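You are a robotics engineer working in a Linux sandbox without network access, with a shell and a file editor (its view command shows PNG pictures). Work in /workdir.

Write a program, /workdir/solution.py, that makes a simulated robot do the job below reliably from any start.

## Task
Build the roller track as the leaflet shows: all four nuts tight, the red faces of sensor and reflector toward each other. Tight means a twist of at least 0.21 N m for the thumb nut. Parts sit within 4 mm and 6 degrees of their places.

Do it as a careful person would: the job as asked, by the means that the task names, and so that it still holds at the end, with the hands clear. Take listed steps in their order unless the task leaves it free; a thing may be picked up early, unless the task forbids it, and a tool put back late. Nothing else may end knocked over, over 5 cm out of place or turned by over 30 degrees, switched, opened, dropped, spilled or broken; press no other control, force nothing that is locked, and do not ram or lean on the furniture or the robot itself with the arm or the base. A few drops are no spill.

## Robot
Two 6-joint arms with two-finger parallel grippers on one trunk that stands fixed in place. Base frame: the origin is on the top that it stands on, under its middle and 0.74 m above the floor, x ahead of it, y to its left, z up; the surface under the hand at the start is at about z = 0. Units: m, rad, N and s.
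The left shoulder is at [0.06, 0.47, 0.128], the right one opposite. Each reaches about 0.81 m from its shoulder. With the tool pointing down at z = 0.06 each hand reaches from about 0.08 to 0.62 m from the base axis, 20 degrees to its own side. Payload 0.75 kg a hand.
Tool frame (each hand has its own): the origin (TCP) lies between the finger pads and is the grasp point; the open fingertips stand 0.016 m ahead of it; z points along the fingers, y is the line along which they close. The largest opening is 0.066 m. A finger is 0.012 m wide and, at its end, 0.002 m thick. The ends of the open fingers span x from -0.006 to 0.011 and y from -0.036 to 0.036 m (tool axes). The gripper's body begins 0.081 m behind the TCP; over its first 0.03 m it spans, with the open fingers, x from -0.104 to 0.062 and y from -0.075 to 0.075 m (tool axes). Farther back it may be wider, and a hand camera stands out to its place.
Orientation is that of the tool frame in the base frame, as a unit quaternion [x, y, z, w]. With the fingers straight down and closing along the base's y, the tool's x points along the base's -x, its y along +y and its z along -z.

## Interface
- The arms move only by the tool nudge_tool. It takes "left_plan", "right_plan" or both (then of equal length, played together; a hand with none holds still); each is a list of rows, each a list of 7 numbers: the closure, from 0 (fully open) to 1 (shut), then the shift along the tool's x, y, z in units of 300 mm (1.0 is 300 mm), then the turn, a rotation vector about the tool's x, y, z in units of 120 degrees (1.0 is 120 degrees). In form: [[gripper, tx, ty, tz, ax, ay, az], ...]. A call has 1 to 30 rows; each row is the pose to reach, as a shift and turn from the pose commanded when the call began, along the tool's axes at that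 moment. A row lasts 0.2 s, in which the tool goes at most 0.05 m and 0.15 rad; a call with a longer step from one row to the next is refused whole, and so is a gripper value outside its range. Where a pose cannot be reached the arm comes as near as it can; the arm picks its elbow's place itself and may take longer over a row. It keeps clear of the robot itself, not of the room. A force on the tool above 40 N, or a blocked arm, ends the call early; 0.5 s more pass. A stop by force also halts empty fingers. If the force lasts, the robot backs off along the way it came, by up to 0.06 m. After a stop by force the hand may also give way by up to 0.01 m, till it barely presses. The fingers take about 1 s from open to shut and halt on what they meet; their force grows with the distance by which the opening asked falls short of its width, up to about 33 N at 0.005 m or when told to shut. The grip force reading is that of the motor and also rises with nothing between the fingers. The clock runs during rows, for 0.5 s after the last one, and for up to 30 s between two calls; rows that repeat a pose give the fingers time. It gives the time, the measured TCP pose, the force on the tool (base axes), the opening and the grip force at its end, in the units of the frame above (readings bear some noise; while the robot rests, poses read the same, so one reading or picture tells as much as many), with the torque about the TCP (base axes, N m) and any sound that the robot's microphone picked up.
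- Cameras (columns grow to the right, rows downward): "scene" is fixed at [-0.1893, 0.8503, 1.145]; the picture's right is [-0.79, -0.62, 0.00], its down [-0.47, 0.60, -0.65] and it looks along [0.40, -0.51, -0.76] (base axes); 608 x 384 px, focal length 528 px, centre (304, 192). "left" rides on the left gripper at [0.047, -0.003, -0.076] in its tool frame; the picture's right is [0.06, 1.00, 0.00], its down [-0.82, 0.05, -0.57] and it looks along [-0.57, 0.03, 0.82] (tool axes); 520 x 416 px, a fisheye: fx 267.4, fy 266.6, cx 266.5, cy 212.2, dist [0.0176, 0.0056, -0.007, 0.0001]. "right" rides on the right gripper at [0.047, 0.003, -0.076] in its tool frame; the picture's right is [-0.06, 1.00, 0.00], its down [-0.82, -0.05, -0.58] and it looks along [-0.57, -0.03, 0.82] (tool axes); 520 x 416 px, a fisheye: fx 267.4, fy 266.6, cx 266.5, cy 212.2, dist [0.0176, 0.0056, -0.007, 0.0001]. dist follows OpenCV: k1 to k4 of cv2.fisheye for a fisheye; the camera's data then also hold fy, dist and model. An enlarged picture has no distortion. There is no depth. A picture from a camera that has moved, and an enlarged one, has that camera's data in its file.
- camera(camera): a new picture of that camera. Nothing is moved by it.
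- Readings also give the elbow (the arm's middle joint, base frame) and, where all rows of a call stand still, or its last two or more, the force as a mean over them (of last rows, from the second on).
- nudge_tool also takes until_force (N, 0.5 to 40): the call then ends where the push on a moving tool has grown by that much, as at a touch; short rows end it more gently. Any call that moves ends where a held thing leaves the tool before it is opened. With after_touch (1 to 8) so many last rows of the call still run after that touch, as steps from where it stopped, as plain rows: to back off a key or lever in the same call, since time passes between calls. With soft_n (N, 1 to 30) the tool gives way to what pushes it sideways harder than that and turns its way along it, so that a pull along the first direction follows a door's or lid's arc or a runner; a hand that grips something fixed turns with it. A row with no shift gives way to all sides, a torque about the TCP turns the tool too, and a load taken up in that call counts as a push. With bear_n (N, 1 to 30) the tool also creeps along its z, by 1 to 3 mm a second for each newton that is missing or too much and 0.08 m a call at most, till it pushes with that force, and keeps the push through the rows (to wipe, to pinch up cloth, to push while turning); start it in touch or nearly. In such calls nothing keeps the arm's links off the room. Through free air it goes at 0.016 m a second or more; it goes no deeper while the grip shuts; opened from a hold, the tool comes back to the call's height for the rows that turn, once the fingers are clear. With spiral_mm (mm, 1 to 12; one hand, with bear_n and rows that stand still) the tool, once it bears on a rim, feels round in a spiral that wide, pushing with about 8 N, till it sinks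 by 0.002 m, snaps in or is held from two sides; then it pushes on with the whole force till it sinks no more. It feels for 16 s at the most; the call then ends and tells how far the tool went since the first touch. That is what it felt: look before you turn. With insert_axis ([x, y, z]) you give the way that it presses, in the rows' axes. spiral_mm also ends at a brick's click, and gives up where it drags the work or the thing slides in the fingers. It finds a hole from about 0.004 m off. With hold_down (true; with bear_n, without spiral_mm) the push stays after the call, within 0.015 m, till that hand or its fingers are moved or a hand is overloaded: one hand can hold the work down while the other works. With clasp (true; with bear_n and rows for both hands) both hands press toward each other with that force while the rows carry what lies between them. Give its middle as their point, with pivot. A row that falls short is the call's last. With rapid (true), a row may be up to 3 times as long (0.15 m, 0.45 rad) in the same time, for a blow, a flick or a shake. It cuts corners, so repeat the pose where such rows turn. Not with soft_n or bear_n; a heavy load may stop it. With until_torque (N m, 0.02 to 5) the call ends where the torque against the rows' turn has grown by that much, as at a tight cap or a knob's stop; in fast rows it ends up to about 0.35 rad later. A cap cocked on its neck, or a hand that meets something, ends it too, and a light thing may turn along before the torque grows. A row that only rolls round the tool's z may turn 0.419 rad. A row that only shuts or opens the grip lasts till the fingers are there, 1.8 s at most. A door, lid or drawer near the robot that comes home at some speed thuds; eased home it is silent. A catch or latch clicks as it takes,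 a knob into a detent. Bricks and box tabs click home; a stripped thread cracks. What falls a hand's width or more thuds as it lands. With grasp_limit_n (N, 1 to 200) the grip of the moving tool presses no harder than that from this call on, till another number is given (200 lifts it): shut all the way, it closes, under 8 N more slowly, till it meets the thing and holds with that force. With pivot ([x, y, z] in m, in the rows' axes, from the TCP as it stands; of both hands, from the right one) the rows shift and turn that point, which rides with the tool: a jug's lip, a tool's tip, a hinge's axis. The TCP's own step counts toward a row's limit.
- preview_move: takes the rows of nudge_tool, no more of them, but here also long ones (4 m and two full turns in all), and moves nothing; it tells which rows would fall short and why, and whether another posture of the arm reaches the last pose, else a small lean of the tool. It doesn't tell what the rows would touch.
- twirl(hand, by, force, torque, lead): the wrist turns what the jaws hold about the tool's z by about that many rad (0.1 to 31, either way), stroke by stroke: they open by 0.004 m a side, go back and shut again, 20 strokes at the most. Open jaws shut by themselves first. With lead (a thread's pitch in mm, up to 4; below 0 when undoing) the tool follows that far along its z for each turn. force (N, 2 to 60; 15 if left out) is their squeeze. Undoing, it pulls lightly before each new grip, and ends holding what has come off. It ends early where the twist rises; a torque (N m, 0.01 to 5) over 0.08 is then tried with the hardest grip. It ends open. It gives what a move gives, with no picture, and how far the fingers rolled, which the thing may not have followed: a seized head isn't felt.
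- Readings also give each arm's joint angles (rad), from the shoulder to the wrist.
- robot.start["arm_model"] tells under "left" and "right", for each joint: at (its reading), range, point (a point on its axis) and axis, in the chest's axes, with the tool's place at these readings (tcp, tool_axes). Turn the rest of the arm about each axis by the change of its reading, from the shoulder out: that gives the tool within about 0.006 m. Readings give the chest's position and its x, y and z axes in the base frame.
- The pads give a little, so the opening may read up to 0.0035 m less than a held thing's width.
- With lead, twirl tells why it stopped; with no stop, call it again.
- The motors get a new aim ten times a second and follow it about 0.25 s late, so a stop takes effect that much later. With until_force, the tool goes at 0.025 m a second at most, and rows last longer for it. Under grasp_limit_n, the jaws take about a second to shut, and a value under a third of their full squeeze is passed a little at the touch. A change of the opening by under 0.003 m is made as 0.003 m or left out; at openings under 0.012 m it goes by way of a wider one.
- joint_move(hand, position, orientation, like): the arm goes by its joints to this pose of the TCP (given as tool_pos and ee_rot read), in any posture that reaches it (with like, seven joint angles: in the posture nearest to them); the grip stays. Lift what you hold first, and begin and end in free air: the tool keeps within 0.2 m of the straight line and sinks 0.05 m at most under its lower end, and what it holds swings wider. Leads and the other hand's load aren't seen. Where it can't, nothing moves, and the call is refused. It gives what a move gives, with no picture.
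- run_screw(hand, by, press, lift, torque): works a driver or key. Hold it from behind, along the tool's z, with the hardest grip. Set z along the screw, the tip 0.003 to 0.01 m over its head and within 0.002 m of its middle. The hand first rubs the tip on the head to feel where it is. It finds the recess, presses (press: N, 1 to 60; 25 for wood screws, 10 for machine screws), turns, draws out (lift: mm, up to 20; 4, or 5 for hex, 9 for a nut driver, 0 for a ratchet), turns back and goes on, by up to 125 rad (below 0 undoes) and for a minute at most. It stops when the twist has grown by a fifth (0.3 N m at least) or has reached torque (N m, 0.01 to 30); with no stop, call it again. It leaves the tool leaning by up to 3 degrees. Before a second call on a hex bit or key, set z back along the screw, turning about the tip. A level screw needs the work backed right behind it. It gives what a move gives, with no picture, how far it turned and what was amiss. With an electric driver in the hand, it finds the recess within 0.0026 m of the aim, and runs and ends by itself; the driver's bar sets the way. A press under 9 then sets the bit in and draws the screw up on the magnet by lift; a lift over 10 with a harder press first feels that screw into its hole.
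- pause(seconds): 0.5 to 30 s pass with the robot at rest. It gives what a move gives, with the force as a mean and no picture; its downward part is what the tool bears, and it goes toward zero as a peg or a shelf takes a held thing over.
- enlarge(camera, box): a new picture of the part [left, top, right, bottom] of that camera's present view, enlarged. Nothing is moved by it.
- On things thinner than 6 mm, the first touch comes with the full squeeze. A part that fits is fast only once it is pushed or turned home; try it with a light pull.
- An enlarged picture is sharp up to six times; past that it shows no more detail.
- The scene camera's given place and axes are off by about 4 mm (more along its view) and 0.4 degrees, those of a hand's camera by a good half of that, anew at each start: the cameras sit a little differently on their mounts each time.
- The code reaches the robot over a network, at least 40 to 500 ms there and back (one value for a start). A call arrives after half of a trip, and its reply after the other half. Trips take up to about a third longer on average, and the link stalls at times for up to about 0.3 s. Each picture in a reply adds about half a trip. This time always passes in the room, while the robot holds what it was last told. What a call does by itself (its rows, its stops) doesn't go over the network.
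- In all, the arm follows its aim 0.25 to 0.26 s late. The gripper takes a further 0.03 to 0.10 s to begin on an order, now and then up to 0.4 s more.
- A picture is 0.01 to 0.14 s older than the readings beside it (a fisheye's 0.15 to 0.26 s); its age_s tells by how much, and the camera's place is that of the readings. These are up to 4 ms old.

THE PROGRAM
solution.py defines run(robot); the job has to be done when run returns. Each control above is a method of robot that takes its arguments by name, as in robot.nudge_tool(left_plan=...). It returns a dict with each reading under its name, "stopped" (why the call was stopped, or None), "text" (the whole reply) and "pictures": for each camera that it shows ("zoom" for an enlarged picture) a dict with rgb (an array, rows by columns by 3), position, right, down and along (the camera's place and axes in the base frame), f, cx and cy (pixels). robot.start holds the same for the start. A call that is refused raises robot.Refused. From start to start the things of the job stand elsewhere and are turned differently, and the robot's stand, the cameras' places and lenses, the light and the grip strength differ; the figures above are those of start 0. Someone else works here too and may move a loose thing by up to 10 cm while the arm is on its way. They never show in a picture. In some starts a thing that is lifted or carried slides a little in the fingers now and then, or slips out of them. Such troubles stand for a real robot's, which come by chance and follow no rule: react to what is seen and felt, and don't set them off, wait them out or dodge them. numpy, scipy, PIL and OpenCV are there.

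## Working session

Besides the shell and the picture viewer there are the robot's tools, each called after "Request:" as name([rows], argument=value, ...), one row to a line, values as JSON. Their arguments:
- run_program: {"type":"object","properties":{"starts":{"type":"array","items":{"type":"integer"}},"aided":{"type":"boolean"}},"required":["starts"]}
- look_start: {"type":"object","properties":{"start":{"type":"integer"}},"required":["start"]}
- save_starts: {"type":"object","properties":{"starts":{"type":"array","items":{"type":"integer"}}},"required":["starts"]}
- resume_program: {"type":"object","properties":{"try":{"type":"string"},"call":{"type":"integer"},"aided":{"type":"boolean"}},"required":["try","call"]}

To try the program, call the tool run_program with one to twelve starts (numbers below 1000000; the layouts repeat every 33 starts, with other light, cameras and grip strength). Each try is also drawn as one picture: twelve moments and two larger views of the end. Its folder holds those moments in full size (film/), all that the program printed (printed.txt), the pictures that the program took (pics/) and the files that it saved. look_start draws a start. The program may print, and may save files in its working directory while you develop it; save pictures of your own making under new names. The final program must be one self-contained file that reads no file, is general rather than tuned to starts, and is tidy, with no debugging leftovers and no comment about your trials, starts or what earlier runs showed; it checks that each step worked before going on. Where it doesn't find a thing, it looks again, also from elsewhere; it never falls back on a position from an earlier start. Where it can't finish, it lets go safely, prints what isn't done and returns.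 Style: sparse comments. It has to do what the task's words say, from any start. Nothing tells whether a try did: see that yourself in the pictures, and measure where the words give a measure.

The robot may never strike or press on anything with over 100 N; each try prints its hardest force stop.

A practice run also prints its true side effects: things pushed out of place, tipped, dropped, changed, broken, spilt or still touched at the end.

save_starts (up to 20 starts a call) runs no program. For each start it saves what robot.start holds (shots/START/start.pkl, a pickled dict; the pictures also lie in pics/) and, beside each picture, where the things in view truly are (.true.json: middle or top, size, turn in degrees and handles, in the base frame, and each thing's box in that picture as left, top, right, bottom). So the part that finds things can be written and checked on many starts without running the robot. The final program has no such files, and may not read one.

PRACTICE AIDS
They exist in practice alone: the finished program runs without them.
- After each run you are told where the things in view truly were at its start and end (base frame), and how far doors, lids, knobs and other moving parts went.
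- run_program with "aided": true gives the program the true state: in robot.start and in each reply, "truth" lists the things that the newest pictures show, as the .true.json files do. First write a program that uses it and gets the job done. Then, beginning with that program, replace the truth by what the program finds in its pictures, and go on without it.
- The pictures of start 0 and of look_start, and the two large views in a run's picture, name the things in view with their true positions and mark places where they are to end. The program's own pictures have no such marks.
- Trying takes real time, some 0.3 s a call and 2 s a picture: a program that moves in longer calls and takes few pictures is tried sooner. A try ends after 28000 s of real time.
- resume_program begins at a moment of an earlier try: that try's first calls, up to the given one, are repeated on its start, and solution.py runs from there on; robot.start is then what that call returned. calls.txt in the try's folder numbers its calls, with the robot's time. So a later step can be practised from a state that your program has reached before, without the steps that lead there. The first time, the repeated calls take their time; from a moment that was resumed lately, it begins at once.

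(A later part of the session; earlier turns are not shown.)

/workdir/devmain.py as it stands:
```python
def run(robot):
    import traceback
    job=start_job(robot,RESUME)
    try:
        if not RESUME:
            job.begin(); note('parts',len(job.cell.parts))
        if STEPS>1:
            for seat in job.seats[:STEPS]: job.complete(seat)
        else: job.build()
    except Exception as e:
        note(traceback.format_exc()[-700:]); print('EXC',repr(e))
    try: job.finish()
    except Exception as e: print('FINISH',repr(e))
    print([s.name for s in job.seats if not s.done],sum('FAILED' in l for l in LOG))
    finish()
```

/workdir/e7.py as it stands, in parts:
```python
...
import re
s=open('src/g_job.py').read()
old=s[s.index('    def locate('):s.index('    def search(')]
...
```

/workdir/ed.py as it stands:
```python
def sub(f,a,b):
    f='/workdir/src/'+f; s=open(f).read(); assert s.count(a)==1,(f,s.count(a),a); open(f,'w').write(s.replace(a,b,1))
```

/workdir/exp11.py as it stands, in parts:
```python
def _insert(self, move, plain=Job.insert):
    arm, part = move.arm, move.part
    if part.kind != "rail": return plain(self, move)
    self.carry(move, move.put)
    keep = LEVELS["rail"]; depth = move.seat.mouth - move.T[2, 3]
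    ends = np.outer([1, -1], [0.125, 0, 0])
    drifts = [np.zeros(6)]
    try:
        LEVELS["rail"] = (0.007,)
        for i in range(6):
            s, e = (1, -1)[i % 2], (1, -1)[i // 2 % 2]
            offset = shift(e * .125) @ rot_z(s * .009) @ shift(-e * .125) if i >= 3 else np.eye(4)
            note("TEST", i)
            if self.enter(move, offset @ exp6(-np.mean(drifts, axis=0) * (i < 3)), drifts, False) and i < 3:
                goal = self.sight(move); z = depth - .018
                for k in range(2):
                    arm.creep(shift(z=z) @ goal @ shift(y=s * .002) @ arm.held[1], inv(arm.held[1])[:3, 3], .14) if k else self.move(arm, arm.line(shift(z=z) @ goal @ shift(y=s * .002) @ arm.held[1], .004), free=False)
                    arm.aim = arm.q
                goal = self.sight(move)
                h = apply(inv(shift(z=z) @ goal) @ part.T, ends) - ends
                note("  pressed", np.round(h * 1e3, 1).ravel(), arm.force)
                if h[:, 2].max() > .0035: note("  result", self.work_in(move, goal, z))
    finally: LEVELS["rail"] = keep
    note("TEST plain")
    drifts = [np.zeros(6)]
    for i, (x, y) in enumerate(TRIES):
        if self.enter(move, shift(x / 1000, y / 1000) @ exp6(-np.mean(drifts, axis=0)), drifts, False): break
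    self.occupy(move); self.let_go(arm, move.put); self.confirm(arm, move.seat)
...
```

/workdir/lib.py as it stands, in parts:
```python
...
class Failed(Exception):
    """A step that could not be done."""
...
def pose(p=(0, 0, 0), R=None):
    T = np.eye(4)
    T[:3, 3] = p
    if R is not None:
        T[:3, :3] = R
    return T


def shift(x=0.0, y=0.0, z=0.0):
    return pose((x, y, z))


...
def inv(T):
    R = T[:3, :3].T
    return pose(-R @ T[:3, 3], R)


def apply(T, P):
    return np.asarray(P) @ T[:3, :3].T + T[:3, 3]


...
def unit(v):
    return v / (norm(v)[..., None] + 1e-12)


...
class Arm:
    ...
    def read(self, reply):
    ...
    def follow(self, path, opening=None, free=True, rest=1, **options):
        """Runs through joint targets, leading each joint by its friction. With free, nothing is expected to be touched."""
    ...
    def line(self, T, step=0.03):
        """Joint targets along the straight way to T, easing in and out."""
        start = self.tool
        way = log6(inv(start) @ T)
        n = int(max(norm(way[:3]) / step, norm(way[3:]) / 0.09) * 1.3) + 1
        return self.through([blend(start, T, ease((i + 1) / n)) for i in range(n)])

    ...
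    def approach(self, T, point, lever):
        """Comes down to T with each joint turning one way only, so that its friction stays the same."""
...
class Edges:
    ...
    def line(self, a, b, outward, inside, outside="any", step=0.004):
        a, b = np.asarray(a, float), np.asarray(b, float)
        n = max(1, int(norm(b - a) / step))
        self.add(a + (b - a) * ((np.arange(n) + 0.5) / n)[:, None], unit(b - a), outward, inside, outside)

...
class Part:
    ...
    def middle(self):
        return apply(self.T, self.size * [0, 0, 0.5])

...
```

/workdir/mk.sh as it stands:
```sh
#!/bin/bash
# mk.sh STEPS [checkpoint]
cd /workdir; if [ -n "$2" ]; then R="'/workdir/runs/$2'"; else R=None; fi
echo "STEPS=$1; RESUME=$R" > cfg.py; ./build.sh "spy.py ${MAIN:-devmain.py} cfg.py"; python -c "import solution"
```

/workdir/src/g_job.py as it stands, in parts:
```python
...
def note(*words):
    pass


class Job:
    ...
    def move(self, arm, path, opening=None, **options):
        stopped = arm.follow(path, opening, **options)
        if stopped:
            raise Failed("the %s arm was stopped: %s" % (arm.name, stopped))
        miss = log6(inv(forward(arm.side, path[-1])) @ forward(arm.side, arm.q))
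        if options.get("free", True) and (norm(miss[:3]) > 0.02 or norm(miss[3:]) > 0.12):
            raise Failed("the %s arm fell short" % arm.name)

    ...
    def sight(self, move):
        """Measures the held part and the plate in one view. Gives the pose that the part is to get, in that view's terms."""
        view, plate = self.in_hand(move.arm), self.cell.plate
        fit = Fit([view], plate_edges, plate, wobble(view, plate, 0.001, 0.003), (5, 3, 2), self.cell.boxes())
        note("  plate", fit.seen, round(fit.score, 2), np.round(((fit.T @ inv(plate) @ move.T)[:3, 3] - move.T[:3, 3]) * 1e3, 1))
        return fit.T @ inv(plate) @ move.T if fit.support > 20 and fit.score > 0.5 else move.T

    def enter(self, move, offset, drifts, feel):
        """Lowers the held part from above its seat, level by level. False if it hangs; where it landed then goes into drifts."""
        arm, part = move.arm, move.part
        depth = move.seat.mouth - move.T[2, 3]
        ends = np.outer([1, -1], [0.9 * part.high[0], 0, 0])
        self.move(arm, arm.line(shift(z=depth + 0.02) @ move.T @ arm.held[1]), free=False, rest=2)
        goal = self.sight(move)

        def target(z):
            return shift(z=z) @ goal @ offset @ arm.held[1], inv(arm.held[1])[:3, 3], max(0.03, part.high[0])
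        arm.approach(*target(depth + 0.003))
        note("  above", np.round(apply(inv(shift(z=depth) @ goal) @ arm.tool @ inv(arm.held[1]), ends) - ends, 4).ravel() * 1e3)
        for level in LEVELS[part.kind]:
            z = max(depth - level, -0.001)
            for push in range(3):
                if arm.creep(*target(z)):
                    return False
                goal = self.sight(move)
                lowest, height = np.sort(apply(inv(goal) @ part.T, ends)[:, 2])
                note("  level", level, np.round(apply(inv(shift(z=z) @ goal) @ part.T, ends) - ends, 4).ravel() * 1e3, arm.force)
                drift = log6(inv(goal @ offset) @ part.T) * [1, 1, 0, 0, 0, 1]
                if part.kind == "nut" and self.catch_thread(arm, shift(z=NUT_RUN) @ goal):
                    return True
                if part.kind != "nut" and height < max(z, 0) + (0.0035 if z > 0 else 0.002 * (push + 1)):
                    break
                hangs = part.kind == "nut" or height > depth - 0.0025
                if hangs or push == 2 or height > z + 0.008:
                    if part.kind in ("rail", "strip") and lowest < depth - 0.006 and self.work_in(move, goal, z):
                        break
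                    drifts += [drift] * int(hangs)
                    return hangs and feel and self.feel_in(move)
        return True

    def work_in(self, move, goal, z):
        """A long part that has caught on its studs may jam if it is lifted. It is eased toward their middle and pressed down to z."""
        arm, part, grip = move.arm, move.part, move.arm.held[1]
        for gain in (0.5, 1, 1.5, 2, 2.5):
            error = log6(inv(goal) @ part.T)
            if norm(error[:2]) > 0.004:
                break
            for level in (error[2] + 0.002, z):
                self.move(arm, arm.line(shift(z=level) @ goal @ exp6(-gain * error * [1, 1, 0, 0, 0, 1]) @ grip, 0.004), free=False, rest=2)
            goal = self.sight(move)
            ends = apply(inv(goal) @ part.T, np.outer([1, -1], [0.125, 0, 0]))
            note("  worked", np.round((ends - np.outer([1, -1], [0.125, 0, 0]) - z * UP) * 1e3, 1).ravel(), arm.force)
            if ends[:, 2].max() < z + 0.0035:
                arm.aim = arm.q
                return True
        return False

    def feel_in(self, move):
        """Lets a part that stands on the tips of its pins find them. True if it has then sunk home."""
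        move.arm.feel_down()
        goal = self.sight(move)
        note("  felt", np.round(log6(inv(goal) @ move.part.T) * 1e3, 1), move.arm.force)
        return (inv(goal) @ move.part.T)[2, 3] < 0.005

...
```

Request:
run_program(starts=[33,36,38,44,45,46])

```text
start 33: the program ran to its end; ended at 2194 s after 563 calls; force stops 0; side effects: none; picture: runs/040_start33/film.png
truly, at the start (base frame, m): slotted rail middle [0.329, 0.251, 0.02], turned 0.0 degrees; guide strip middle [0.36, 0.35, 0.008], turned 2.0 degrees; slotted rail middle [0.344, 0.287, 0.02], turned 1.0 degrees; guide strip middle [0.323, 0.411, 0.008], turned 6.0 degrees; plain roller middle [0.26, -0.35, 0.024], turned -96.0 degrees; plain roller middle [0.377, -0.509, 0.014], turned 81.0 degrees; plain roller middle [0.105, 0.031, 0.014], turned 171.0 degrees; brake roller middle [0.271, -0.254, 0.024], turned -96.0 degrees; plain roller middle [0.266, -0.302, 0.024], turned -96.0 degrees; light sensor middle [0.492, 0.506, 0.038], turned 142.0 degrees; reflector middle [0.491, 0.145, 0.038], turned 67.0 degrees; end stop middle [0.316, 0.468, 0.031], turned 98.0 degrees; thumb nut middle [0.441, -0.339, 0.009], turned -122.0 degrees; thumb nut middle [0.437, -0.201, 0.009], turned 154.0 degrees; thumb nut middle [0.481, -0.417, 0.009], turned 19.0 degrees; thumb nut middle [0.562, -0.423, 0.009], turned -162.0 degrees
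truly, at the end (base frame, m): slotted rail middle [0.432, 0.046, 0.089], turned 92.0 degrees; guide strip middle [0.36, 0.35, 0.008], turned 2.0 degrees; slotted rail middle [0.342, 0.313, 0.009], turned 1.0 degrees; guide strip middle [0.323, 0.411, 0.008], turned 6.0 degrees; plain roller middle [0.26, -0.35, 0.024], turned -96.0 degrees; plain roller middle [0.377, -0.509, 0.014], turned 81.0 degrees; plain roller middle [0.105, 0.031, 0.014], turned 171.0 degrees; brake roller middle [0.271, -0.254, 0.024], turned -96.0 degrees; plain roller middle [0.266, -0.302, 0.024], turned -96.0 degrees; light sensor middle [0.492, 0.506, 0.038], turned 142.0 degrees; reflector middle [0.491, 0.145, 0.038], turned 67.0 degrees; end stop middle [0.316, 0.468, 0.031], turned 98.0 degrees; thumb nut middle [0.441, -0.339, 0.009], turned -122.0 degrees; thumb nut middle [0.437, -0.201, 0.009], turned 154.0 degrees; thumb nut middle [0.481, -0.417, 0.009], turned 19.0 degrees; thumb nut middle [0.562, -0.423, 0.009], turned -162.0 degrees
EXC Failed('a rail was not in sight')
['far rail', 'near rail', 'roller 1', 'roller 2', 'roller 3', 'roller 4', 'roller 5', 'far strip', 'near strip', 'nut 1', 'nut 2', 'nut 3', 'nut 4', 'end stop', 'sensor', 'reflector'] 8
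calls 563 pics 230 t 2193.8 real 2452 cpu 1330

start 36: the program ran to its end; ended at 548 s after 357 calls; force stops 0; side effects: none; picture: runs/040_start36/film.png
truly, at the start (base frame, m): slotted rail middle [0.22, -0.011, 0.02], turned 94.0 degrees; guide strip middle [0.38, 0.249, 0.008], turned 0.0 degrees; slotted rail middle [0.38, 0.197, 0.02], turned 0.0 degrees; guide strip middle [0.38, 0.301, 0.008], turned 0.0 degrees; plain roller middle [0.351, -0.343, 0.02], turned -52.0 degrees; plain roller middle [0.299, -0.593, 0.017], turned -32.0 degrees; plain roller middle [0.339, -0.156, 0.026], turned -39.0 degrees; brake roller middle [0.542, -0.522, 0.014], turned -172.0 degrees; plain roller middle [0.333, -0.428, 0.024], turned -90.0 degrees; light sensor middle [0.471, 0.16, 0.038], turned -18.0 degrees; reflector middle [0.37, 0.339, 0.038], turned 178.0 degrees; end stop middle [0.559, 0.429, 0.031], turned 61.0 degrees; thumb nut middle [0.477, -0.027, 0.009], turned 25.0 degrees; thumb nut middle [0.479, -0.331, 0.009], turned -15.0 degrees; thumb nut middle [0.478, -0.19, 0.009], turned 53.0 degrees; thumb nut middle [0.537, -0.334, 0.009], turned -66.0 degrees
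truly, at the end (base frame, m): slotted rail middle [0.438, -0.052, 0.032], turned 90.0 degrees; guide strip middle [0.38, 0.249, 0.008], turned 0.0 degrees; slotted rail middle [0.262, -0.053, 0.032], turned 90.0 degrees; guide strip middle [0.38, 0.301, 0.008], turned 0.0 degrees; plain roller middle [0.351, -0.343, 0.02], turned -52.0 degrees; plain roller middle [0.299, -0.593, 0.017], turned -32.0 degrees; plain roller middle [0.131, -0.066, 0.014], turned 29.0 degrees; brake roller middle [0.542, -0.522, 0.014], turned -172.0 degrees; plain roller middle [0.333, -0.428, 0.024], turned -90.0 degrees; light sensor middle [0.471, 0.16, 0.038], turned -18.0 degrees; reflector middle [0.37, 0.339, 0.038], turned 178.0 degrees; end stop middle [0.559, 0.429, 0.031], turned 61.0 degrees; thumb nut middle [0.153, 0.016, 0.009], turned 0.0 degrees; thumb nut middle [0.479, -0.331, 0.009], turned -15.0 degrees; thumb nut middle [0.478, -0.19, 0.009], turned 53.0 degrees; thumb nut middle [0.537, -0.334, 0.009], turned -66.0 degrees
['roller 1', 'roller 2', 'roller 3', 'roller 4', 'roller 5', 'far strip', 'near strip', 'nut 1', 'nut 2', 'nut 3', 'nut 4', 'end stop', 'sensor', 'reflector'] 0
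calls 357 pics 120 t 547.9 real 551 cpu 83

start 38: the program ran to its end; ended at 649 s after 380 calls; force stops 3, the hardest at 40 N; side effects: none; picture: runs/040_start38/film.png
truly, at the start (base frame, m): slotted rail middle [0.357, 0.042, 0.02], turned 4.0 degrees; guide strip middle [0.36, 0.179, 0.008], turned -178.0 degrees; slotted rail middle [0.393, 0.102, 0.02], turned -2.0 degrees; guide strip middle [0.197, 0.273, 0.008], turned -11.0 degrees; plain roller middle [0.308, -0.558, 0.024], turned -97.0 degrees; plain roller middle [0.309, -0.712, 0.014], turned 66.0 degrees; plain roller middle [0.275, -0.128, 0.026], turned 123.0 degrees; brake roller middle [0.319, -0.463, 0.024], turned -97.0 degrees; plain roller middle [0.367, -0.266, 0.026], turned 103.0 degrees; light sensor middle [0.38, 0.272, 0.038], turned -107.0 degrees; reflector middle [0.657, 0.197, 0.038], turned 87.0 degrees; end stop middle [0.479, 0.275, 0.031], turned 141.0 degrees; thumb nut middle [0.524, -0.469, 0.009], turned -173.0 degrees; thumb nut middle [0.486, -0.615, 0.009], turned 125.0 degrees; thumb nut middle [0.585, -0.474, 0.009], turned 60.0 degrees; roller cradle middle [0.313, -0.511, 0.014], turned -97.0 degrees
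truly, at the end (base frame, m): slotted rail middle [0.438, -0.152, 0.032], turned 90.0 degrees; guide strip middle [0.36, 0.179, 0.008], turned -178.0 degrees; slotted rail middle [0.262, -0.152, 0.032], turned 90.0 degrees; guide strip middle [0.197, 0.273, 0.008], turned -11.0 degrees; plain roller middle [0.308, -0.558, 0.024], turned -97.0 degrees; plain roller middle [0.309, -0.712, 0.014], turned 66.0 degrees; plain roller middle [0.173, -0.208, 0.014], turned -179.0 degrees; brake roller middle [0.319, -0.463, 0.024], turned -97.0 degrees; plain roller middle [0.091, -0.126, 0.014], turned 150.0 degrees; light sensor middle [0.38, 0.272, 0.038], turned -107.0 degrees; reflector middle [0.657, 0.197, 0.038], turned 87.0 degrees; end stop middle [0.479, 0.275, 0.031], turned 141.0 degrees; thumb nut middle [0.524, -0.469, 0.009], turned -173.0 degrees; thumb nut middle [0.486, -0.615, 0.009], turned 125.0 degrees; thumb nut middle [0.585, -0.474, 0.009], turned 60.0 degrees; thumb nut middle [0.65, -0.555, 0.009], turned 57.0 degrees
['roller 1', 'roller 2', 'roller 3', 'roller 4', 'roller 5', 'far strip', 'near strip', 'nut 1', 'nut 2', 'nut 3', 'nut 4', 'end stop', 'sensor', 'reflector'] 2
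calls 380 pics 122 t 649.2 real 690 cpu 166

start 44: the program ran to its end; ended at 460 s after 289 calls; force stops 1, the hardest at 40 N; side effects: none; picture: runs/040_start44/film.png
truly, at the start (base frame, m): slotted rail middle [0.337, 0.134, 0.02], turned -12.0 degrees; guide strip middle [0.373, 0.261, 0.008], turned 3.0 degrees; slotted rail middle [0.381, 0.2, 0.02], turned -1.0 degrees; guide strip middle [0.264, 0.342, 0.008], turned -1.0 degrees; plain roller middle [0.206, -0.622, 0.014], turned -101.0 degrees; plain roller middle [0.287, -0.528, 0.024], turned -91.0 degrees; plain roller middle [0.29, -0.336, 0.024], turned -91.0 degrees; brake roller middle [0.289, -0.384, 0.024], turned -91.0 degrees; plain roller middle [0.334, -0.191, 0.026], turned 60.0 degrees; light sensor middle [0.433, 0.411, 0.038], turned 169.0 degrees; reflector middle [0.513, 0.123, 0.038], turned 160.0 degrees; end stop middle [0.573, 0.362, 0.031], turned -31.0 degrees; thumb nut middle [0.602, -0.433, 0.009], turned 159.0 degrees; thumb nut middle [0.498, -0.471, 0.009], turned -179.0 degrees; thumb nut middle [0.454, -0.622, 0.009], turned -146.0 degrees; thumb nut middle [0.562, -0.542, 0.009], turned 6.0 degrees
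truly, at the end (base frame, m): slotted rail middle [0.262, -0.053, 0.032], turned -90.0 degrees; guide strip middle [0.373, 0.261, 0.008], turned 3.0 degrees; slotted rail middle [0.438, -0.052, 0.032], turned -90.0 degrees; guide strip middle [0.264, 0.342, 0.008], turned -1.0 degrees; plain roller middle [0.206, -0.622, 0.014], turned -101.0 degrees; plain roller middle [0.287, -0.528, 0.024], turned -91.0 degrees; plain roller middle [0.29, -0.336, 0.024], turned -91.0 degrees; brake roller middle [0.289, -0.384, 0.024], turned -91.0 degrees; plain roller middle [0.174, -0.002, 0.014], turned 0.0 degrees; light sensor middle [0.433, 0.411, 0.038], turned 169.0 degrees; reflector middle [0.513, 0.123, 0.038], turned 160.0 degrees; end stop middle [0.573, 0.362, 0.031], turned -31.0 degrees; thumb nut middle [0.602, -0.433, 0.009], turned 159.0 degrees; thumb nut middle [0.498, -0.471, 0.009], turned -179.0 degrees; thumb nut middle [0.562, -0.542, 0.009], turned 6.0 degrees; lip balm tub middle [0.284, 0.478, 0.042], turned -99.0 degrees
['roller 1', 'roller 2', 'roller 3', 'roller 4', 'roller 5', 'far strip', 'near strip', 'nut 1', 'nut 2', 'nut 3', 'nut 4', 'end stop', 'sensor', 'reflector'] 0
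calls 289 pics 93 t 460.0 real 468 cpu 66

start 45: the program ran to its end; ended at 502 s after 283 calls; force stops 0; side effects: none; picture: runs/040_start45/film.png
truly, at the start (base frame, m): slotted rail middle [0.32, 0.223, 0.02], turned -5.0 degrees; guide strip middle [0.35, 0.351, 0.008], turned 2.0 degrees; slotted rail middle [0.42, 0.308, 0.02], turned 1.0 degrees; guide strip middle [0.382, 0.399, 0.008], turned -1.0 degrees; plain roller middle [0.344, -0.409, 0.024], turned -90.0 degrees; plain roller middle [0.344, -0.457, 0.024], turned -90.0 degrees; plain roller middle [0.345, -0.265, 0.024], turned -90.0 degrees; brake roller middle [0.344, -0.313, 0.024], turned -90.0 degrees; plain roller middle [0.335, -0.072, 0.026], turned 149.0 degrees; light sensor middle [0.56, 0.382, 0.038], turned 79.0 degrees; reflector middle [0.218, 0.377, 0.038], turned -138.0 degrees; end stop middle [0.382, 0.458, 0.031], turned 74.0 degrees; thumb nut middle [0.473, -0.276, 0.009], turned -178.0 degrees; thumb nut middle [0.594, -0.325, 0.009], turned 118.0 degrees; thumb nut middle [0.535, -0.436, 0.009], turned 73.0 degrees; thumb nut middle [0.203, -0.523, 0.009], turned -110.0 degrees
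truly, at the end (base frame, m): slotted rail middle [0.438, 0.047, 0.032], turned -90.0 degrees; guide strip middle [0.35, 0.351, 0.008], turned 2.0 degrees; slotted rail middle [0.262, 0.047, 0.032], turned -90.0 degrees; guide strip middle [0.382, 0.399, 0.008], turned -1.0 degrees; plain roller middle [0.344, -0.409, 0.024], turned -90.0 degrees; plain roller middle [0.344, -0.457, 0.024], turned -90.0 degrees; plain roller middle [0.345, -0.265, 0.024], turned -90.0 degrees; brake roller middle [0.344, -0.313, 0.024], turned -90.0 degrees; plain roller middle [0.177, 0.011, 0.014], turned -180.0 degrees; light sensor middle [0.56, 0.382, 0.038], turned 79.0 degrees; reflector middle [0.218, 0.377, 0.038], turned -138.0 degrees; end stop middle [0.382, 0.458, 0.031], turned 74.0 degrees; thumb nut middle [0.473, -0.276, 0.009], turned -178.0 degrees; thumb nut middle [0.594, -0.325, 0.009], turned 118.0 degrees; thumb nut middle [0.535, -0.436, 0.009], turned 73.0 degrees; thumb nut middle [0.203, -0.523, 0.009], turned -110.0 degrees
['roller 1', 'roller 2', 'roller 3', 'roller 4', 'roller 5', 'far strip', 'near strip', 'nut 1', 'nut 2', 'nut 3', 'nut 4', 'end stop', 'sensor', 'reflector'] 0
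calls 283 pics 92 t 501.6 real 480 cpu 55

start 46: the program ran to its end; ended at 479 s after 262 calls; force stops 0; side effects: none; picture: runs/040_start46/film.png
truly, at the start (base frame, m): slotted rail middle [0.309, 0.222, 0.02], turned -4.0 degrees; guide strip middle [0.375, 0.354, 0.008], turned -2.0 degrees; slotted rail middle [0.306, 0.298, 0.02], turned -3.0 degrees; guide strip middle [0.651, 0.384, 0.008], turned 106.0 degrees; plain roller middle [0.314, -0.074, 0.026], turned 148.0 degrees; plain roller middle [0.333, -0.435, 0.024], turned -98.0 degrees; plain roller middle [0.359, -0.245, 0.024], turned -98.0 degrees; brake roller middle [0.352, -0.292, 0.024], turned -98.0 degrees; plain roller middle [0.278, -0.531, 0.014], turned 95.0 degrees; light sensor middle [0.425, 0.493, 0.038], turned 75.0 degrees; reflector middle [0.492, 0.16, 0.038], turned -111.0 degrees; end stop middle [0.305, 0.453, 0.031], turned -161.0 degrees; thumb nut middle [0.639, -0.251, 0.009], turned 174.0 degrees; thumb nut middle [0.498, -0.274, 0.009], turned 115.0 degrees; thumb nut middle [0.645, -0.314, 0.009], turned -169.0 degrees; leaflet middle [0.624, 0.01, 0.133], turned -90.0 degrees
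truly, at the end (base frame, m): slotted rail middle [0.262, 0.047, 0.032], turned 90.0 degrees; guide strip middle [0.375, 0.354, 0.008], turned -2.0 degrees; slotted rail middle [0.438, 0.047, 0.032], turned -90.0 degrees; guide strip middle [0.651, 0.384, 0.008], turned 106.0 degrees; plain roller middle [0.187, 0.012, 0.014], turned 180.0 degrees; plain roller middle [0.333, -0.435, 0.024], turned -98.0 degrees; plain roller middle [0.359, -0.245, 0.024], turned -98.0 degrees; brake roller middle [0.352, -0.292, 0.024], turned -98.0 degrees; plain roller middle [0.278, -0.531, 0.014], turned 95.0 degrees; light sensor middle [0.425, 0.493, 0.038], turned 75.0 degrees; reflector middle [0.492, 0.16, 0.038], turned -111.0 degrees; end stop middle [0.305, 0.453, 0.031], turned -161.0 degrees; thumb nut middle [0.639, -0.251, 0.009], turned 174.0 degrees; thumb nut middle [0.498, -0.274, 0.009], turned 115.0 degrees; thumb nut middle [0.645, -0.314, 0.009], turned -169.0 degrees; thumb nut middle [0.53, -0.477, 0.009], turned -71.0 degrees
['roller 1', 'roller 2', 'roller 3', 'roller 4', 'roller 5', 'far strip', 'near strip', 'nut 1', 'nut 2', 'nut 3', 'nut 4', 'end stop', 'sensor', 'reflector'] 0
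calls 262 pics 85 t 479.3 real 466 cpu 58
```

```bash
cd /workdir; cat o105.txt | cut -c1-260; sed -n 1,400p runs/040_start33/log.txt | grep -v "plate\|refine\|found\|joint\|face" | awk '$1>56' | head -42 | cut -c1-140
```

```text
039_start33 19s missing [] extra [] low ['rol 0.64', 'ref 0.63', 'rol 0.60', 'rol 0.57'] unfaced [] asked 0
039_start34 19s missing [] extra [] low ['rol 0.64', 'ref 0.59'] unfaced ['sen'] asked 0
039_start35 14s missing [] extra [] low ['rol 0.63', 'ref 0.60'] unfaced ['sen'] asked 0
039_start36 25s missing [] extra [] low ['rol 0.56', 'rol 0.55', 'rol 0.51'] unfaced ['ref'] asked 1
039_start37 28s missing [] extra [] low ['rai 0.65', 'rol 0.63'] unfaced [] asked 0
039_start38 73s missing [] extra [] low ['rol 0.65', 'sen 0.64', 'rol 0.61', 'ref 0.59'] unfaced [] asked 0
039_start41 27s missing [] extra [] low ['ref 0.61', 'rol 0.56'] unfaced [] asked 0
039_start42 19s missing [] extra [] low [] unfaced [] asked 0
039_start44 23s missing [] extra [] low ['ref 0.64'] unfaced ['sen'] asked 0
039_start45 15s missing [] extra [] low [] unfaced [] asked 0
039_start46 20s missing [('reflector', array([ 0.21, -0.54]))] extra [('reflector', array([0.48, 0.16]), np.float64(0.65)), ('roller', array([ 0.27, -0.53]), np.float64(0.58))] low ['ref 0.65', 'rol 0.60', 'rol 0.58'] unfaced ['sen'] asked 0
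039_start47 24s missing [] extra [] low ['ref 0.64', 'sen 0.59', 'rol 0.53', 'rol 0.52', 'rol 0.47'] unfaced ['sen'] asked 3
63 grip [-0.8  0.  -1.1  1.9 -0.1  0.9] [-0.6 -0.3 -0.6  3.8  2.9  1.5] 0.0177
66 in hand rail 169 0.74 SLID [  0.4   0.    0.3  -6.9 -10.5  -4.4]
67 TEST 0
69 in hand rail 145 0.8  [-0.1 -0.1 -0.2  1.5  7.3 -0.5]
73   above [ 0.5 -0.3  3.9  0.5 -0.   4.4]
75 in hand rail 144 0.8  [-0.4 -0.1 -0.3  1.6  7.9 -0.8]
75   level 0.007 [-0.6 -0.1  2.5 -0.6  0.7  2.9] [ 3.5 -1.7  1.6]
76 in hand rail 144 0.78  [-0.4 -0.1 -0.6  1.3  8.6 -0.6]
79 in hand rail 145 0.8  [-0.2 -0.1 -0.3  1.3  6.3  1.1]
79   pressed [ 0.6  1.  -1.5  0.6  0.6 -1.5] [ 5.1 -3.2  1.1]
79 TEST 1
81 in hand rail 142 0.82  [ 0.  -0.1 -0.1 -0.4  2.8  1.7]
85   above [-1.7 -1.   4.  -1.7 -0.6  4.4]
87 in hand rail 142 0.78  [-0.3 -0.  -0.3  0.3 -1.2  1.7]
87   level 0.007 [-3.  -1.6  5.5 -3.  -1.7  6.6] [12.1 -8.3  9.3]
87 TEST 2
89 in hand rail 142 0.84  [ 0.1 -0.  -0.2 -1.3 -5.  -0.1]
93   above [1.8 1.5 2.3 1.8 1.7 2.6]
95 in hand rail 141 0.77  [-0.1  0.  -0.5  0.4 -0.8  1. ]
95   level 0.007 [0.5 1.4 2.1 0.5 0.6 4.2] [ 2.3 -0.7  2.6]
97 in hand rail 143 0.79  [ 0.  -0.2 -0.2  0.2 -3.6 -0.6]
97   level 0.007 [ 0.8  1.4 -0.   0.8  0.8  0.8] [ 2.9 -2.   1.8]
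98 in hand rail 142 0.79  [-0.1 -0.1 -0.5  0.5 -1.3 -0.5]
101 in hand rail 143 0.81  [ 0.1 -0.3 -0.3  0.3 -2.   2.7]
101   pressed [ 0.5  1.2 -0.5  0.5  0.7 -0.3] [ 1.9 -0.4  0.4]
101 TEST 3
103 in hand rail 142 0.82  [-0.3 -0.1 -0.5 -1.  -1.4  1.3]
107   above [ 1.1 -1.3  1.2  1.1  0.9 -0.1]
109 in hand rail 144 0.82  [  0.7  -0.2  -0.3   0.2 -21.9  -0.3]
109   level 0.007 [-0.6 -2.6  5.7 -0.5 -0.2 -0.3] [ 2.5 -1.5  2.9]
112 in hand rail 137 0.81  [  2.2  -0.2  -0.5  -0.3 -73.3   6.4]
112   worked [ 0.2  4.5  5.4  0.5  1.  -6.4] [ 17.2 -17.5  -2. ]
115 in hand rail 133 0.83  [  2.4  -0.1  -0.7   0.7 -75.7   8.9]
115   worked [ 0.1 -2.   5.6  0.5  0.6 -8.5] [-11.1   8.6  -4.7]
118 in hand rail 131 0.79  [  2.9  -0.2  -0.3   1.1 -84.6   4.6]
118   worked [ -0.    5.6   5.5   0.5   0.6 -10.3] [ 16.1 -16.2  -5.9]
121 in hand rail 131 0.79  [  3.1  -0.2  -0.6   1.3 -84.5  12.8]
121   worked [ -0.1  -8.3   6.4   0.6   0.4 -10.1] [-16.5  12.6  -9.3]
124 in hand rail 131 0.81  [  2.7  -0.   -0.6   0.  -82.3   7.9]
124   worked [ -1.3  23.8   5.6   0.3   0.9 -10.3] [ 14.5 -16.3  -4.4]
124 TEST 4
125 ! nudge_tool stopped in row 4 (left hand): the held thing left the tool; the commanded pose is now the measured one
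```

```bash
cd /workdir; for s in 36 38 44 45 46; do echo "-- $s"; grep "TEST\|worked\|pressed\|result\|FAILED\|passed its\|level 0.007" runs/040_start$s/log.txt | sed 's/  */ /g; s/level 0.007/L/' | awk '/TEST/{t=$3; l=""; next} / L /{l=$0; next} /worked/||/FAILED/||/passed/{ if(l!="")print "T" t, l; l=""; print; next} /pressed/{l=$0}' | cut -c1-90; done
```

```text
-- 36
T1 131 L [ 0.8 0.6 5.1 0.9 0.2 -2.3] [2.6 3.5 0.1]
134 worked [ 0.8 0.6 6.9 0.8 -0.3 3.5] [-4.2 -4.1 -1.6]
137 worked [-0.3 0.1 5. -0.3 0. 2.8] [0.6 1.2 0.6]
140 worked [0.3 0.2 4.2 0.3 0. 2.2] [-1.5 -1.1 -1.2]
143 worked [ 0.6 -0.7 3.2 0.6 -1.1 1.6] [17.1 17. -2.8]
T1 147 pressed [ 0.9 -1.2 6. 0.9 -1.3 8.2] [-4.3 -3.1 12.6]
150 worked [-0. -0.2 1.2 -0. -0.2 -0. ] [6.9 6. 1.3]
T3 170 L [ 0.7 -3.7 5.6 0.8 -0.2 -0.4] [-2.4 -3.6 0.8]
173 worked [ 0.6 1.2 5.5 0.7 -1.1 -1. ] [17.1 17.1 -1.2]
176 worked [-0.1 -0.3 4.3 0. 0.1 -2.6] [17.1 17.2 -2.5]
179 worked [ 0.7 -0.2 3.5 0.8 -0.2 -3. ] [1.3 1.7 1.6]
T4 187 L [-1.2 0.1 -8.2 -0.8 -0. 4.7] [ 7.6 8.3 -0.4]
190 worked [-0.1 0.1 -4.1 -0.1 0. -0.2] [ 0.9 0.7 -10.9]
T5 198 L [-0.2 -0.9 -4.7 0.1 1.5 8.1] [1. 3.2 5.1]
201 worked [-0. -1. -4.4 0.1 -1.1 4.3] [17.1 17.5 -3. ]
204 worked [-0.3 -0.8 -4.1 -0.1 0.2 4.7] [18.5 18.7 -4.1]
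207 worked [-0.3 0.3 -3.6 -0.1 0.3 6.3] [18. 18.7 -4.5]
210 worked [-0.2 -1.1 -3.9 0.1 -2. 7.7] [4.3 4.9 3.8]
213 worked [-0.3 0.5 -4.4 0.1 6.6 8.8] [16. 16.2 -4.1]
Tplain 221 L [ 1.1 -0.2 3.2 1.1 -0.9 1.3] [2.2 2.1 0.7]
226 worked [-0.1 -0.1 3.7 -0.1 -0.1 3. ] [2.4 3.9 0.5]
229 worked [-0. -0.1 2.2 -0. 0.1 0.6] [3.4 2.8 1.6]
T1 276 pressed [-0.4 -0.7 6.9 -0.4 -0.8 3. ] [ 0. 0.4 14.6]
279 worked [-0.4 -0.7 6.7 -0.3 -0.9 3.3] [0.2 0.9 9.3]
282 worked [-0.4 -0.7 6.8 -0.3 -0.9 3.3] [ 3.3 -6.2 9.2]
285 worked [-0.5 -0.1 6.4 -0.4 -0.9 3.8] [ 2.4 -3.3 11.2]
288 worked [-0.3 -0.7 6.8 -0.3 -0.9 3.2] [ 0.5 -3.2 10.8]
291 worked [-0.4 0.6 6.9 -0.4 0.1 3.1] [ 8.2 -15.3 0.7]
T4 323 L [-0.4 -0.6 -3.4 -0.3 -3.6 3.8] [ 0.8 -1.4 3.5]
326 worked [ 0.6 -0.7 -1.6 0.6 -0.6 0.6] [-0.1 -2.5 1.9]
-- 38
T1 216 pressed [-0.7 -1.3 4.8 -0.7 -0.9 5.6] [0.5 1.7 9.3]
219 worked [ 0.3 -0.3 0.9 0.3 0.2 1.2] [ 9.7 -22.4 -6.3]
222 ! nudge_tool stopped in row 2 (left hand): the force on the tool passed its limit at 4
231 ! nudge_tool stopped in row 3 (left hand): the force on the tool passed its limit at 4
234 ! nudge_tool stopped in row 3 (left hand): the force on the tool passed its limit at 4
234 FAILED the left arm was stopped: stopped in row 3 (left hand): the force on the tool p
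254 FAILED the rail is not where it should be
T4 347 L [-1.6 -0.2 -0.8 -1.5 -2.7 5.2] [ 0.3 -1.6 3.4]
350 worked [ 0. -0.1 -3.2 0.1 0.7 1.8] [-3. -3.5 -2.1]
T5 358 L [-1.1 -0. -1.8 -1. 2.4 5.3] [ 0.3 -0.4 3.5]
361 worked [ 0.1 -0.8 -1. 0.1 -0.5 1.6] [-1.8 -2.1 -1.7]
-- 44
138 ! nudge_tool stopped in row 3 (left hand): the force on the tool passed its limit at 4
T1 215 L [ 0. -0.3 -3.5 0.1 1.5 3.7] [ 1.7 -0.9 5.3]
218 worked [ 0.1 -0.8 0.9 0.1 -0.6 -1.2] [ 6.5 -15.7 -3.7]
T1 222 pressed [-0. -0.8 5.1 -0. -0.8 3.9] [-1.1 1.5 14.9]
225 worked [ 0.2 -0.6 5.3 0.2 -0.7 3.9] [ 7.3 -13. -0.2]
228 worked [ 1.2 0.1 -1.9 1.2 0.2 -4.6] [-5.3 14.9 -4.9]
-- 45
T4 227 L [-0.1 0.7 -1.8 0. -2.3 4.8] [ 0.1 -1.3 2.8]
230 worked [-0.5 -0.2 -2. -0.4 0.4 3. ] [-1.2 1.3 -0.3]
T5 238 L [-0.3 -0.7 -0.4 -0.3 2.2 4.8] [ 0.4 -1.3 3.2]
241 worked [-0.5 0.6 -4.2 -0.4 -0.4 2.1] [ 9.2 -16.2 -4.2]
Tplain 249 L [-0.5 0. -1.9 -0.4 -0.9 5.6] [ 1.6 -1.1 2. ]
252 worked [ 1.2 0.5 5.7 1.4 1.4 -3. ] [-4.8 7.8 0.3]
255 worked [-0.1 -0.9 4.8 0. 0. -4. ] [ 5.8 -11.7 -4.8]
258 worked [ 0.6 0.5 5.3 0.8 -0. -3.3] [-3.5 6.5 -1.2]
261 worked [ 0.2 -0.9 4.6 0.3 1.4 -3.7] [ 7.1 -13.2 -3.2]
264 worked [ 1.1 0.5 4.2 1.3 -0. -4.1] [ 1.5 -1.7 1.6]
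-- 46
T1 110 pressed [ 0.2 -1. 5.8 0.2 -1.2 6.8] [ 0. 2. 15.]
113 worked [ 0.9 -1.1 3. 0.9 -0.1 1.4] [ 3.4 -3.4 0.1]
T5 240 L [-0. -0.4 -8.6 0.3 2.2 4.1] [ 0.3 -0.6 2. ]
243 worked [ 1.1 -0.6 -4.5 1.1 -0.6 -3.7] [ 4.1 -12.8 -11.4]
```

```bash
cd /workdir; cat > e8.py <<'E'
from ed import sub
s=open('src/g_job.py').read()
old=s[s.index('    def work_in('):s.index('    def feel_in(')]
new='''    def work_in(self, move, goal, z):
        """A long part that has caught on its studs may jam if it is lifted. It is pressed on to z and urged toward their middle."""
        arm, part = move.arm, move.part
        holes, last = np.outer([1, -1], [0.125, 0, 0]), None
        for _ in range(10):
            errors = apply(inv(shift(z=z) @ goal) @ part.T, holes) - holes
            caught = errors[errors[:, 2].argmax()]
            note("  worked", np.round(errors * 1e3, 1).ravel(), arm.force)
            if caught[2] < 0.0035 or np.abs(errors[:, :2]).max() > 0.005:
                break
            if last is None or caught[2] < last - 0.001:
                urge, grip = np.zeros(3), arm.held[1]
            else:
                urge -= 0.0009 * unit(caught * [0.5, 1, 0])
            last = caught[2]
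            self.move(arm, arm.line(shift(z=z) @ goal @ pose(urge) @ grip, 0.004), free=False, rest=2)
            goal = self.sight(move)
        arm.aim = arm.q
        return caught[2] < 0.0035

'''
sub('g_job.py',old,new)
sub('g_job.py','''        self.move(arm, arm.line(shift(z=depth + 0.02) @ move.T @ arm.held[1]), free=False, rest=2)
        goal = self.sight(move)
''','''        studs = part.kind in ("rail", "strip")
        jammed = arm.follow(arm.line(shift(z=depth + 0.02) @ move.T @ arm.held[1]), free=False, rest=2)
        goal = self.sight(move)
''')
sub('g_job.py','''        arm.approach(*target(depth + 0.003))
''','''        if not jammed:
            arm.approach(*target(depth + 0.003))
        elif not (studs and self.work_in(move, goal, depth - 0.007)):
            raise Failed("the %s has jammed" % part.kind)
''')
sub('g_job.py','if part.kind in ("rail", "strip") and lowest','if studs and lowest')
E
python e8.py; cat >> exp11.py <<'E'
def _recover(self): raise RuntimeError("abort")
Job.recover = _recover
E
sed -i 's/for i in range(6):/for i in range(7):/' exp11.py; MAIN="exp11.py devmain.py" ./mk.sh 2; cat > t106.sh <<'E'
for d in runs/$1_*; do echo "-- $d"; grep "TEST\|worked\|FAILED\|passed its\|left the" $d/log.txt | sed 's/  */ /g' | awk '/TEST/{t=$3; first=1; next} { printf "%s%s\n", first?"T" t " ":"   ", $0; first=0}' | sed 's/worked//' | cut -c1-80; done
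E
```

```text
(no output)
```

Request:
run_program(starts=[33,36,38,44,45])

```text
start 33: the program ran to its end; ended at 408 s after 290 calls; force stops 0; side effects: none; picture: runs/041_start33/film.png
truly, at the start (base frame, m): slotted rail middle [0.329, 0.251, 0.02], turned 0.0 degrees; guide strip middle [0.36, 0.35, 0.008], turned 2.0 degrees; slotted rail middle [0.344, 0.287, 0.02], turned 1.0 degrees; guide strip middle [0.323, 0.411, 0.008], turned 6.0 degrees; plain roller middle [0.26, -0.35, 0.024], turned -96.0 degrees; plain roller middle [0.377, -0.509, 0.014], turned 81.0 degrees; plain roller middle [0.105, 0.031, 0.014], turned 171.0 degrees; brake roller middle [0.271, -0.254, 0.024], turned -96.0 degrees; plain roller middle [0.266, -0.302, 0.024], turned -96.0 degrees; light sensor middle [0.492, 0.506, 0.038], turned 142.0 degrees; reflector middle [0.491, 0.145, 0.038], turned 67.0 degrees; end stop middle [0.316, 0.468, 0.031], turned 98.0 degrees; thumb nut middle [0.441, -0.339, 0.009], turned -122.0 degrees; thumb nut middle [0.437, -0.201, 0.009], turned 154.0 degrees; thumb nut middle [0.481, -0.417, 0.009], turned 19.0 degrees; thumb nut middle [0.562, -0.423, 0.009], turned -162.0 degrees
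truly, at the end (base frame, m): slotted rail middle [0.438, 0.047, 0.032], turned 90.0 degrees; guide strip middle [0.36, 0.35, 0.008], turned 2.0 degrees; slotted rail middle [0.262, 0.048, 0.032], turned -90.0 degrees; guide strip middle [0.323, 0.411, 0.008], turned 6.0 degrees; plain roller middle [0.26, -0.35, 0.024], turned -96.0 degrees; plain roller middle [0.377, -0.509, 0.014], turned 81.0 degrees; plain roller middle [0.105, 0.031, 0.014], turned 171.0 degrees; brake roller middle [0.271, -0.254, 0.024], turned -96.0 degrees; plain roller middle [0.266, -0.302, 0.024], turned -96.0 degrees; light sensor middle [0.492, 0.506, 0.038], turned 142.0 degrees; reflector middle [0.491, 0.145, 0.038], turned 67.0 degrees; end stop middle [0.316, 0.468, 0.031], turned 98.0 degrees; thumb nut middle [0.441, -0.339, 0.009], turned -122.0 degrees; thumb nut middle [0.437, -0.201, 0.009], turned 154.0 degrees; thumb nut middle [0.481, -0.417, 0.009], turned 19.0 degrees; thumb nut middle [0.562, -0.423, 0.009], turned -162.0 degrees
['roller 1', 'roller 2', 'roller 3', 'roller 4', 'roller 5', 'far strip', 'near strip', 'nut 1', 'nut 2', 'nut 3', 'nut 4', 'end stop', 'sensor', 'reflector'] 0
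calls 290 pics 101 t 407.9 real 462 cpu 72

start 36: the program ran to its end; ended at 147 s after 69 calls; force stops 0; side effects: none; picture: runs/041_start36/film.png
truly, at the start (base frame, m): slotted rail middle [0.22, -0.011, 0.02], turned 94.0 degrees; guide strip middle [0.38, 0.249, 0.008], turned 0.0 degrees; slotted rail middle [0.38, 0.197, 0.02], turned 0.0 degrees; guide strip middle [0.38, 0.301, 0.008], turned 0.0 degrees; plain roller middle [0.351, -0.343, 0.02], turned -52.0 degrees; plain roller middle [0.299, -0.593, 0.017], turned -32.0 degrees; plain roller middle [0.339, -0.156, 0.026], turned -39.0 degrees; brake roller middle [0.542, -0.522, 0.014], turned -172.0 degrees; plain roller middle [0.333, -0.428, 0.024], turned -90.0 degrees; light sensor middle [0.471, 0.16, 0.038], turned -18.0 degrees; reflector middle [0.37, 0.339, 0.038], turned 178.0 degrees; end stop middle [0.559, 0.429, 0.031], turned 61.0 degrees; thumb nut middle [0.477, -0.027, 0.009], turned 25.0 degrees; thumb nut middle [0.479, -0.331, 0.009], turned -15.0 degrees; thumb nut middle [0.478, -0.19, 0.009], turned 53.0 degrees; thumb nut middle [0.537, -0.334, 0.009], turned -66.0 degrees
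truly, at the end (base frame, m): slotted rail middle [0.22, -0.011, 0.02], turned 94.0 degrees; guide strip middle [0.38, 0.249, 0.008], turned 0.0 degrees; slotted rail middle [0.38, 0.197, 0.02], turned 0.0 degrees; guide strip middle [0.38, 0.301, 0.008], turned 0.0 degrees; plain roller middle [0.351, -0.343, 0.02], turned -52.0 degrees; plain roller middle [0.299, -0.593, 0.017], turned -32.0 degrees; plain roller middle [0.339, -0.156, 0.026], turned -39.0 degrees; brake roller middle [0.542, -0.522, 0.014], turned -172.0 degrees; plain roller middle [0.333, -0.428, 0.024], turned -90.0 degrees; light sensor middle [0.471, 0.16, 0.038], turned -18.0 degrees; reflector middle [0.37, 0.339, 0.038], turned 178.0 degrees; end stop middle [0.559, 0.429, 0.031], turned 61.0 degrees; thumb nut middle [0.501, 0.018, 0.009], turned 32.0 degrees; thumb nut middle [0.479, -0.331, 0.009], turned -15.0 degrees; thumb nut middle [0.478, -0.19, 0.009], turned 53.0 degrees; thumb nut middle [0.537, -0.334, 0.009], turned -66.0 degrees
EXC RuntimeError('abort')
['far rail', 'near rail', 'roller 1', 'roller 2', 'roller 3', 'roller 4', 'roller 5', 'far strip', 'near strip', 'nut 1', 'nut 2', 'nut 3', 'nut 4', 'end stop', 'sensor', 'reflector'] 1
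calls 69 pics 30 t 146.7 real 153 cpu 37

start 38: the program ran to its end; ended at 433 s after 285 calls; force stops 2, the hardest at 40 N; side effects: none; picture: runs/041_start38/film.png
truly, at the start (base frame, m): slotted rail middle [0.357, 0.042, 0.02], turned 4.0 degrees; guide strip middle [0.36, 0.179, 0.008], turned -178.0 degrees; slotted rail middle [0.393, 0.102, 0.02], turned -2.0 degrees; guide strip middle [0.197, 0.273, 0.008], turned -11.0 degrees; plain roller middle [0.308, -0.558, 0.024], turned -97.0 degrees; plain roller middle [0.309, -0.712, 0.014], turned 66.0 degrees; plain roller middle [0.275, -0.128, 0.026], turned 123.0 degrees; brake roller middle [0.319, -0.463, 0.024], turned -97.0 degrees; plain roller middle [0.367, -0.266, 0.026], turned 103.0 degrees; light sensor middle [0.38, 0.272, 0.038], turned -107.0 degrees; reflector middle [0.657, 0.197, 0.038], turned 87.0 degrees; end stop middle [0.479, 0.275, 0.031], turned 141.0 degrees; thumb nut middle [0.524, -0.469, 0.009], turned -173.0 degrees; thumb nut middle [0.486, -0.615, 0.009], turned 125.0 degrees; thumb nut middle [0.585, -0.474, 0.009], turned 60.0 degrees; roller cradle middle [0.313, -0.511, 0.014], turned -97.0 degrees
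truly, at the end (base frame, m): slotted rail middle [0.438, -0.152, 0.032], turned 90.0 degrees; guide strip middle [0.36, 0.179, 0.008], turned -178.0 degrees; slotted rail middle [0.262, -0.152, 0.032], turned -90.0 degrees; guide strip middle [0.197, 0.273, 0.008], turned -11.0 degrees; plain roller middle [0.308, -0.558, 0.024], turned -97.0 degrees; plain roller middle [0.309, -0.712, 0.014], turned 66.0 degrees; plain roller middle [0.177, -0.21, 0.014], turned 179.0 degrees; brake roller middle [0.319, -0.463, 0.024], turned -97.0 degrees; plain roller middle [0.091, -0.126, 0.014], turned 151.0 degrees; light sensor middle [0.38, 0.272, 0.038], turned -107.0 degrees; reflector middle [0.657, 0.197, 0.038], turned 87.0 degrees; end stop middle [0.479, 0.275, 0.031], turned 141.0 degrees; thumb nut middle [0.524, -0.469, 0.009], turned -173.0 degrees; thumb nut middle [0.486, -0.615, 0.009], turned 125.0 degrees; thumb nut middle [0.585, -0.474, 0.009], turned 60.0 degrees; thumb nut middle [0.65, -0.555, 0.009], turned 57.0 degrees
['roller 1', 'roller 2', 'roller 3', 'roller 4', 'roller 5', 'far strip', 'near strip', 'nut 1', 'nut 2', 'nut 3', 'nut 4', 'end stop', 'sensor', 'reflector'] 0
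calls 285 pics 94 t 432.5 real 463 cpu 83

start 44: the program ran to its end; ended at 429 s after 264 calls; force stops 7, the hardest at 40 N; side effects: none; picture: runs/041_start44/film.png
truly, at the start (base frame, m): slotted rail middle [0.337, 0.134, 0.02], turned -12.0 degrees; guide strip middle [0.373, 0.261, 0.008], turned 3.0 degrees; slotted rail middle [0.381, 0.2, 0.02], turned -1.0 degrees; guide strip middle [0.264, 0.342, 0.008], turned -1.0 degrees; plain roller middle [0.206, -0.622, 0.014], turned -101.0 degrees; plain roller middle [0.287, -0.528, 0.024], turned -91.0 degrees; plain roller middle [0.29, -0.336, 0.024], turned -91.0 degrees; brake roller middle [0.289, -0.384, 0.024], turned -91.0 degrees; plain roller middle [0.334, -0.191, 0.026], turned 60.0 degrees; light sensor middle [0.433, 0.411, 0.038], turned 169.0 degrees; reflector middle [0.513, 0.123, 0.038], turned 160.0 degrees; end stop middle [0.573, 0.362, 0.031], turned -31.0 degrees; thumb nut middle [0.602, -0.433, 0.009], turned 159.0 degrees; thumb nut middle [0.498, -0.471, 0.009], turned -179.0 degrees; thumb nut middle [0.454, -0.622, 0.009], turned -146.0 degrees; thumb nut middle [0.562, -0.542, 0.009], turned 6.0 degrees
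truly, at the end (base frame, m): slotted rail middle [0.262, -0.053, 0.032], turned -90.0 degrees; guide strip middle [0.373, 0.261, 0.008], turned 3.0 degrees; slotted rail middle [0.438, -0.053, 0.032], turned -90.0 degrees; guide strip middle [0.264, 0.342, 0.008], turned -1.0 degrees; plain roller middle [0.206, -0.622, 0.014], turned -101.0 degrees; plain roller middle [0.287, -0.528, 0.024], turned -91.0 degrees; plain roller middle [0.29, -0.336, 0.024], turned -91.0 degrees; brake roller middle [0.289, -0.384, 0.024], turned -91.0 degrees; plain roller middle [0.174, -0.003, 0.014], turned 0.0 degrees; light sensor middle [0.433, 0.411, 0.038], turned 169.0 degrees; reflector middle [0.513, 0.123, 0.038], turned 160.0 degrees; end stop middle [0.573, 0.362, 0.031], turned -31.0 degrees; thumb nut middle [0.602, -0.433, 0.009], turned 159.0 degrees; thumb nut middle [0.498, -0.471, 0.009], turned -179.0 degrees; thumb nut middle [0.562, -0.542, 0.009], turned 6.0 degrees; lip balm tub middle [0.284, 0.478, 0.042], turned -99.0 degrees
['roller 1', 'roller 2', 'roller 3', 'roller 4', 'roller 5', 'far strip', 'near strip', 'nut 1', 'nut 2', 'nut 3', 'nut 4', 'end stop', 'sensor', 'reflector'] 0
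calls 264 pics 93 t 429.1 real 447 cpu 71

start 45: the program ran to its end; ended at 149 s after 68 calls; force stops 0; side effects: none; picture: runs/041_start45/film.png
truly, at the start (base frame, m): slotted rail middle [0.32, 0.223, 0.02], turned -5.0 degrees; guide strip middle [0.35, 0.351, 0.008], turned 2.0 degrees; slotted rail middle [0.42, 0.308, 0.02], turned 1.0 degrees; guide strip middle [0.382, 0.399, 0.008], turned -1.0 degrees; plain roller middle [0.344, -0.409, 0.024], turned -90.0 degrees; plain roller middle [0.344, -0.457, 0.024], turned -90.0 degrees; plain roller middle [0.345, -0.265, 0.024], turned -90.0 degrees; brake roller middle [0.344, -0.313, 0.024], turned -90.0 degrees; plain roller middle [0.335, -0.072, 0.026], turned 149.0 degrees; light sensor middle [0.56, 0.382, 0.038], turned 79.0 degrees; reflector middle [0.218, 0.377, 0.038], turned -138.0 degrees; end stop middle [0.382, 0.458, 0.031], turned 74.0 degrees; thumb nut middle [0.473, -0.276, 0.009], turned -178.0 degrees; thumb nut middle [0.594, -0.325, 0.009], turned 118.0 degrees; thumb nut middle [0.535, -0.436, 0.009], turned 73.0 degrees; thumb nut middle [0.203, -0.523, 0.009], turned -110.0 degrees
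truly, at the end (base frame, m): slotted rail middle [0.32, 0.223, 0.02], turned -5.0 degrees; guide strip middle [0.35, 0.351, 0.008], turned 2.0 degrees; slotted rail middle [0.42, 0.308, 0.02], turned 1.0 degrees; guide strip middle [0.382, 0.399, 0.008], turned -1.0 degrees; plain roller middle [0.344, -0.409, 0.024], turned -90.0 degrees; plain roller middle [0.344, -0.457, 0.024], turned -90.0 degrees; plain roller middle [0.345, -0.265, 0.024], turned -90.0 degrees; brake roller middle [0.344, -0.313, 0.024], turned -90.0 degrees; plain roller middle [0.352, -0.082, 0.026], turned 150.0 degrees; light sensor middle [0.56, 0.382, 0.038], turned 79.0 degrees; reflector middle [0.218, 0.377, 0.038], turned -138.0 degrees; end stop middle [0.382, 0.458, 0.031], turned 74.0 degrees; thumb nut middle [0.473, -0.276, 0.009], turned -178.0 degrees; thumb nut middle [0.594, -0.325, 0.009], turned 118.0 degrees; thumb nut middle [0.535, -0.436, 0.009], turned 73.0 degrees; thumb nut middle [0.203, -0.523, 0.009], turned -110.0 degrees
EXC RuntimeError('abort')
['far rail', 'near rail', 'roller 1', 'roller 2', 'roller 3', 'roller 4', 'roller 5', 'far strip', 'near strip', 'nut 1', 'nut 2', 'nut 3', 'nut 4', 'end stop', 'sensor', 'reflector'] 1
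calls 68 pics 28 t 149.2 real 152 cpu 28
```

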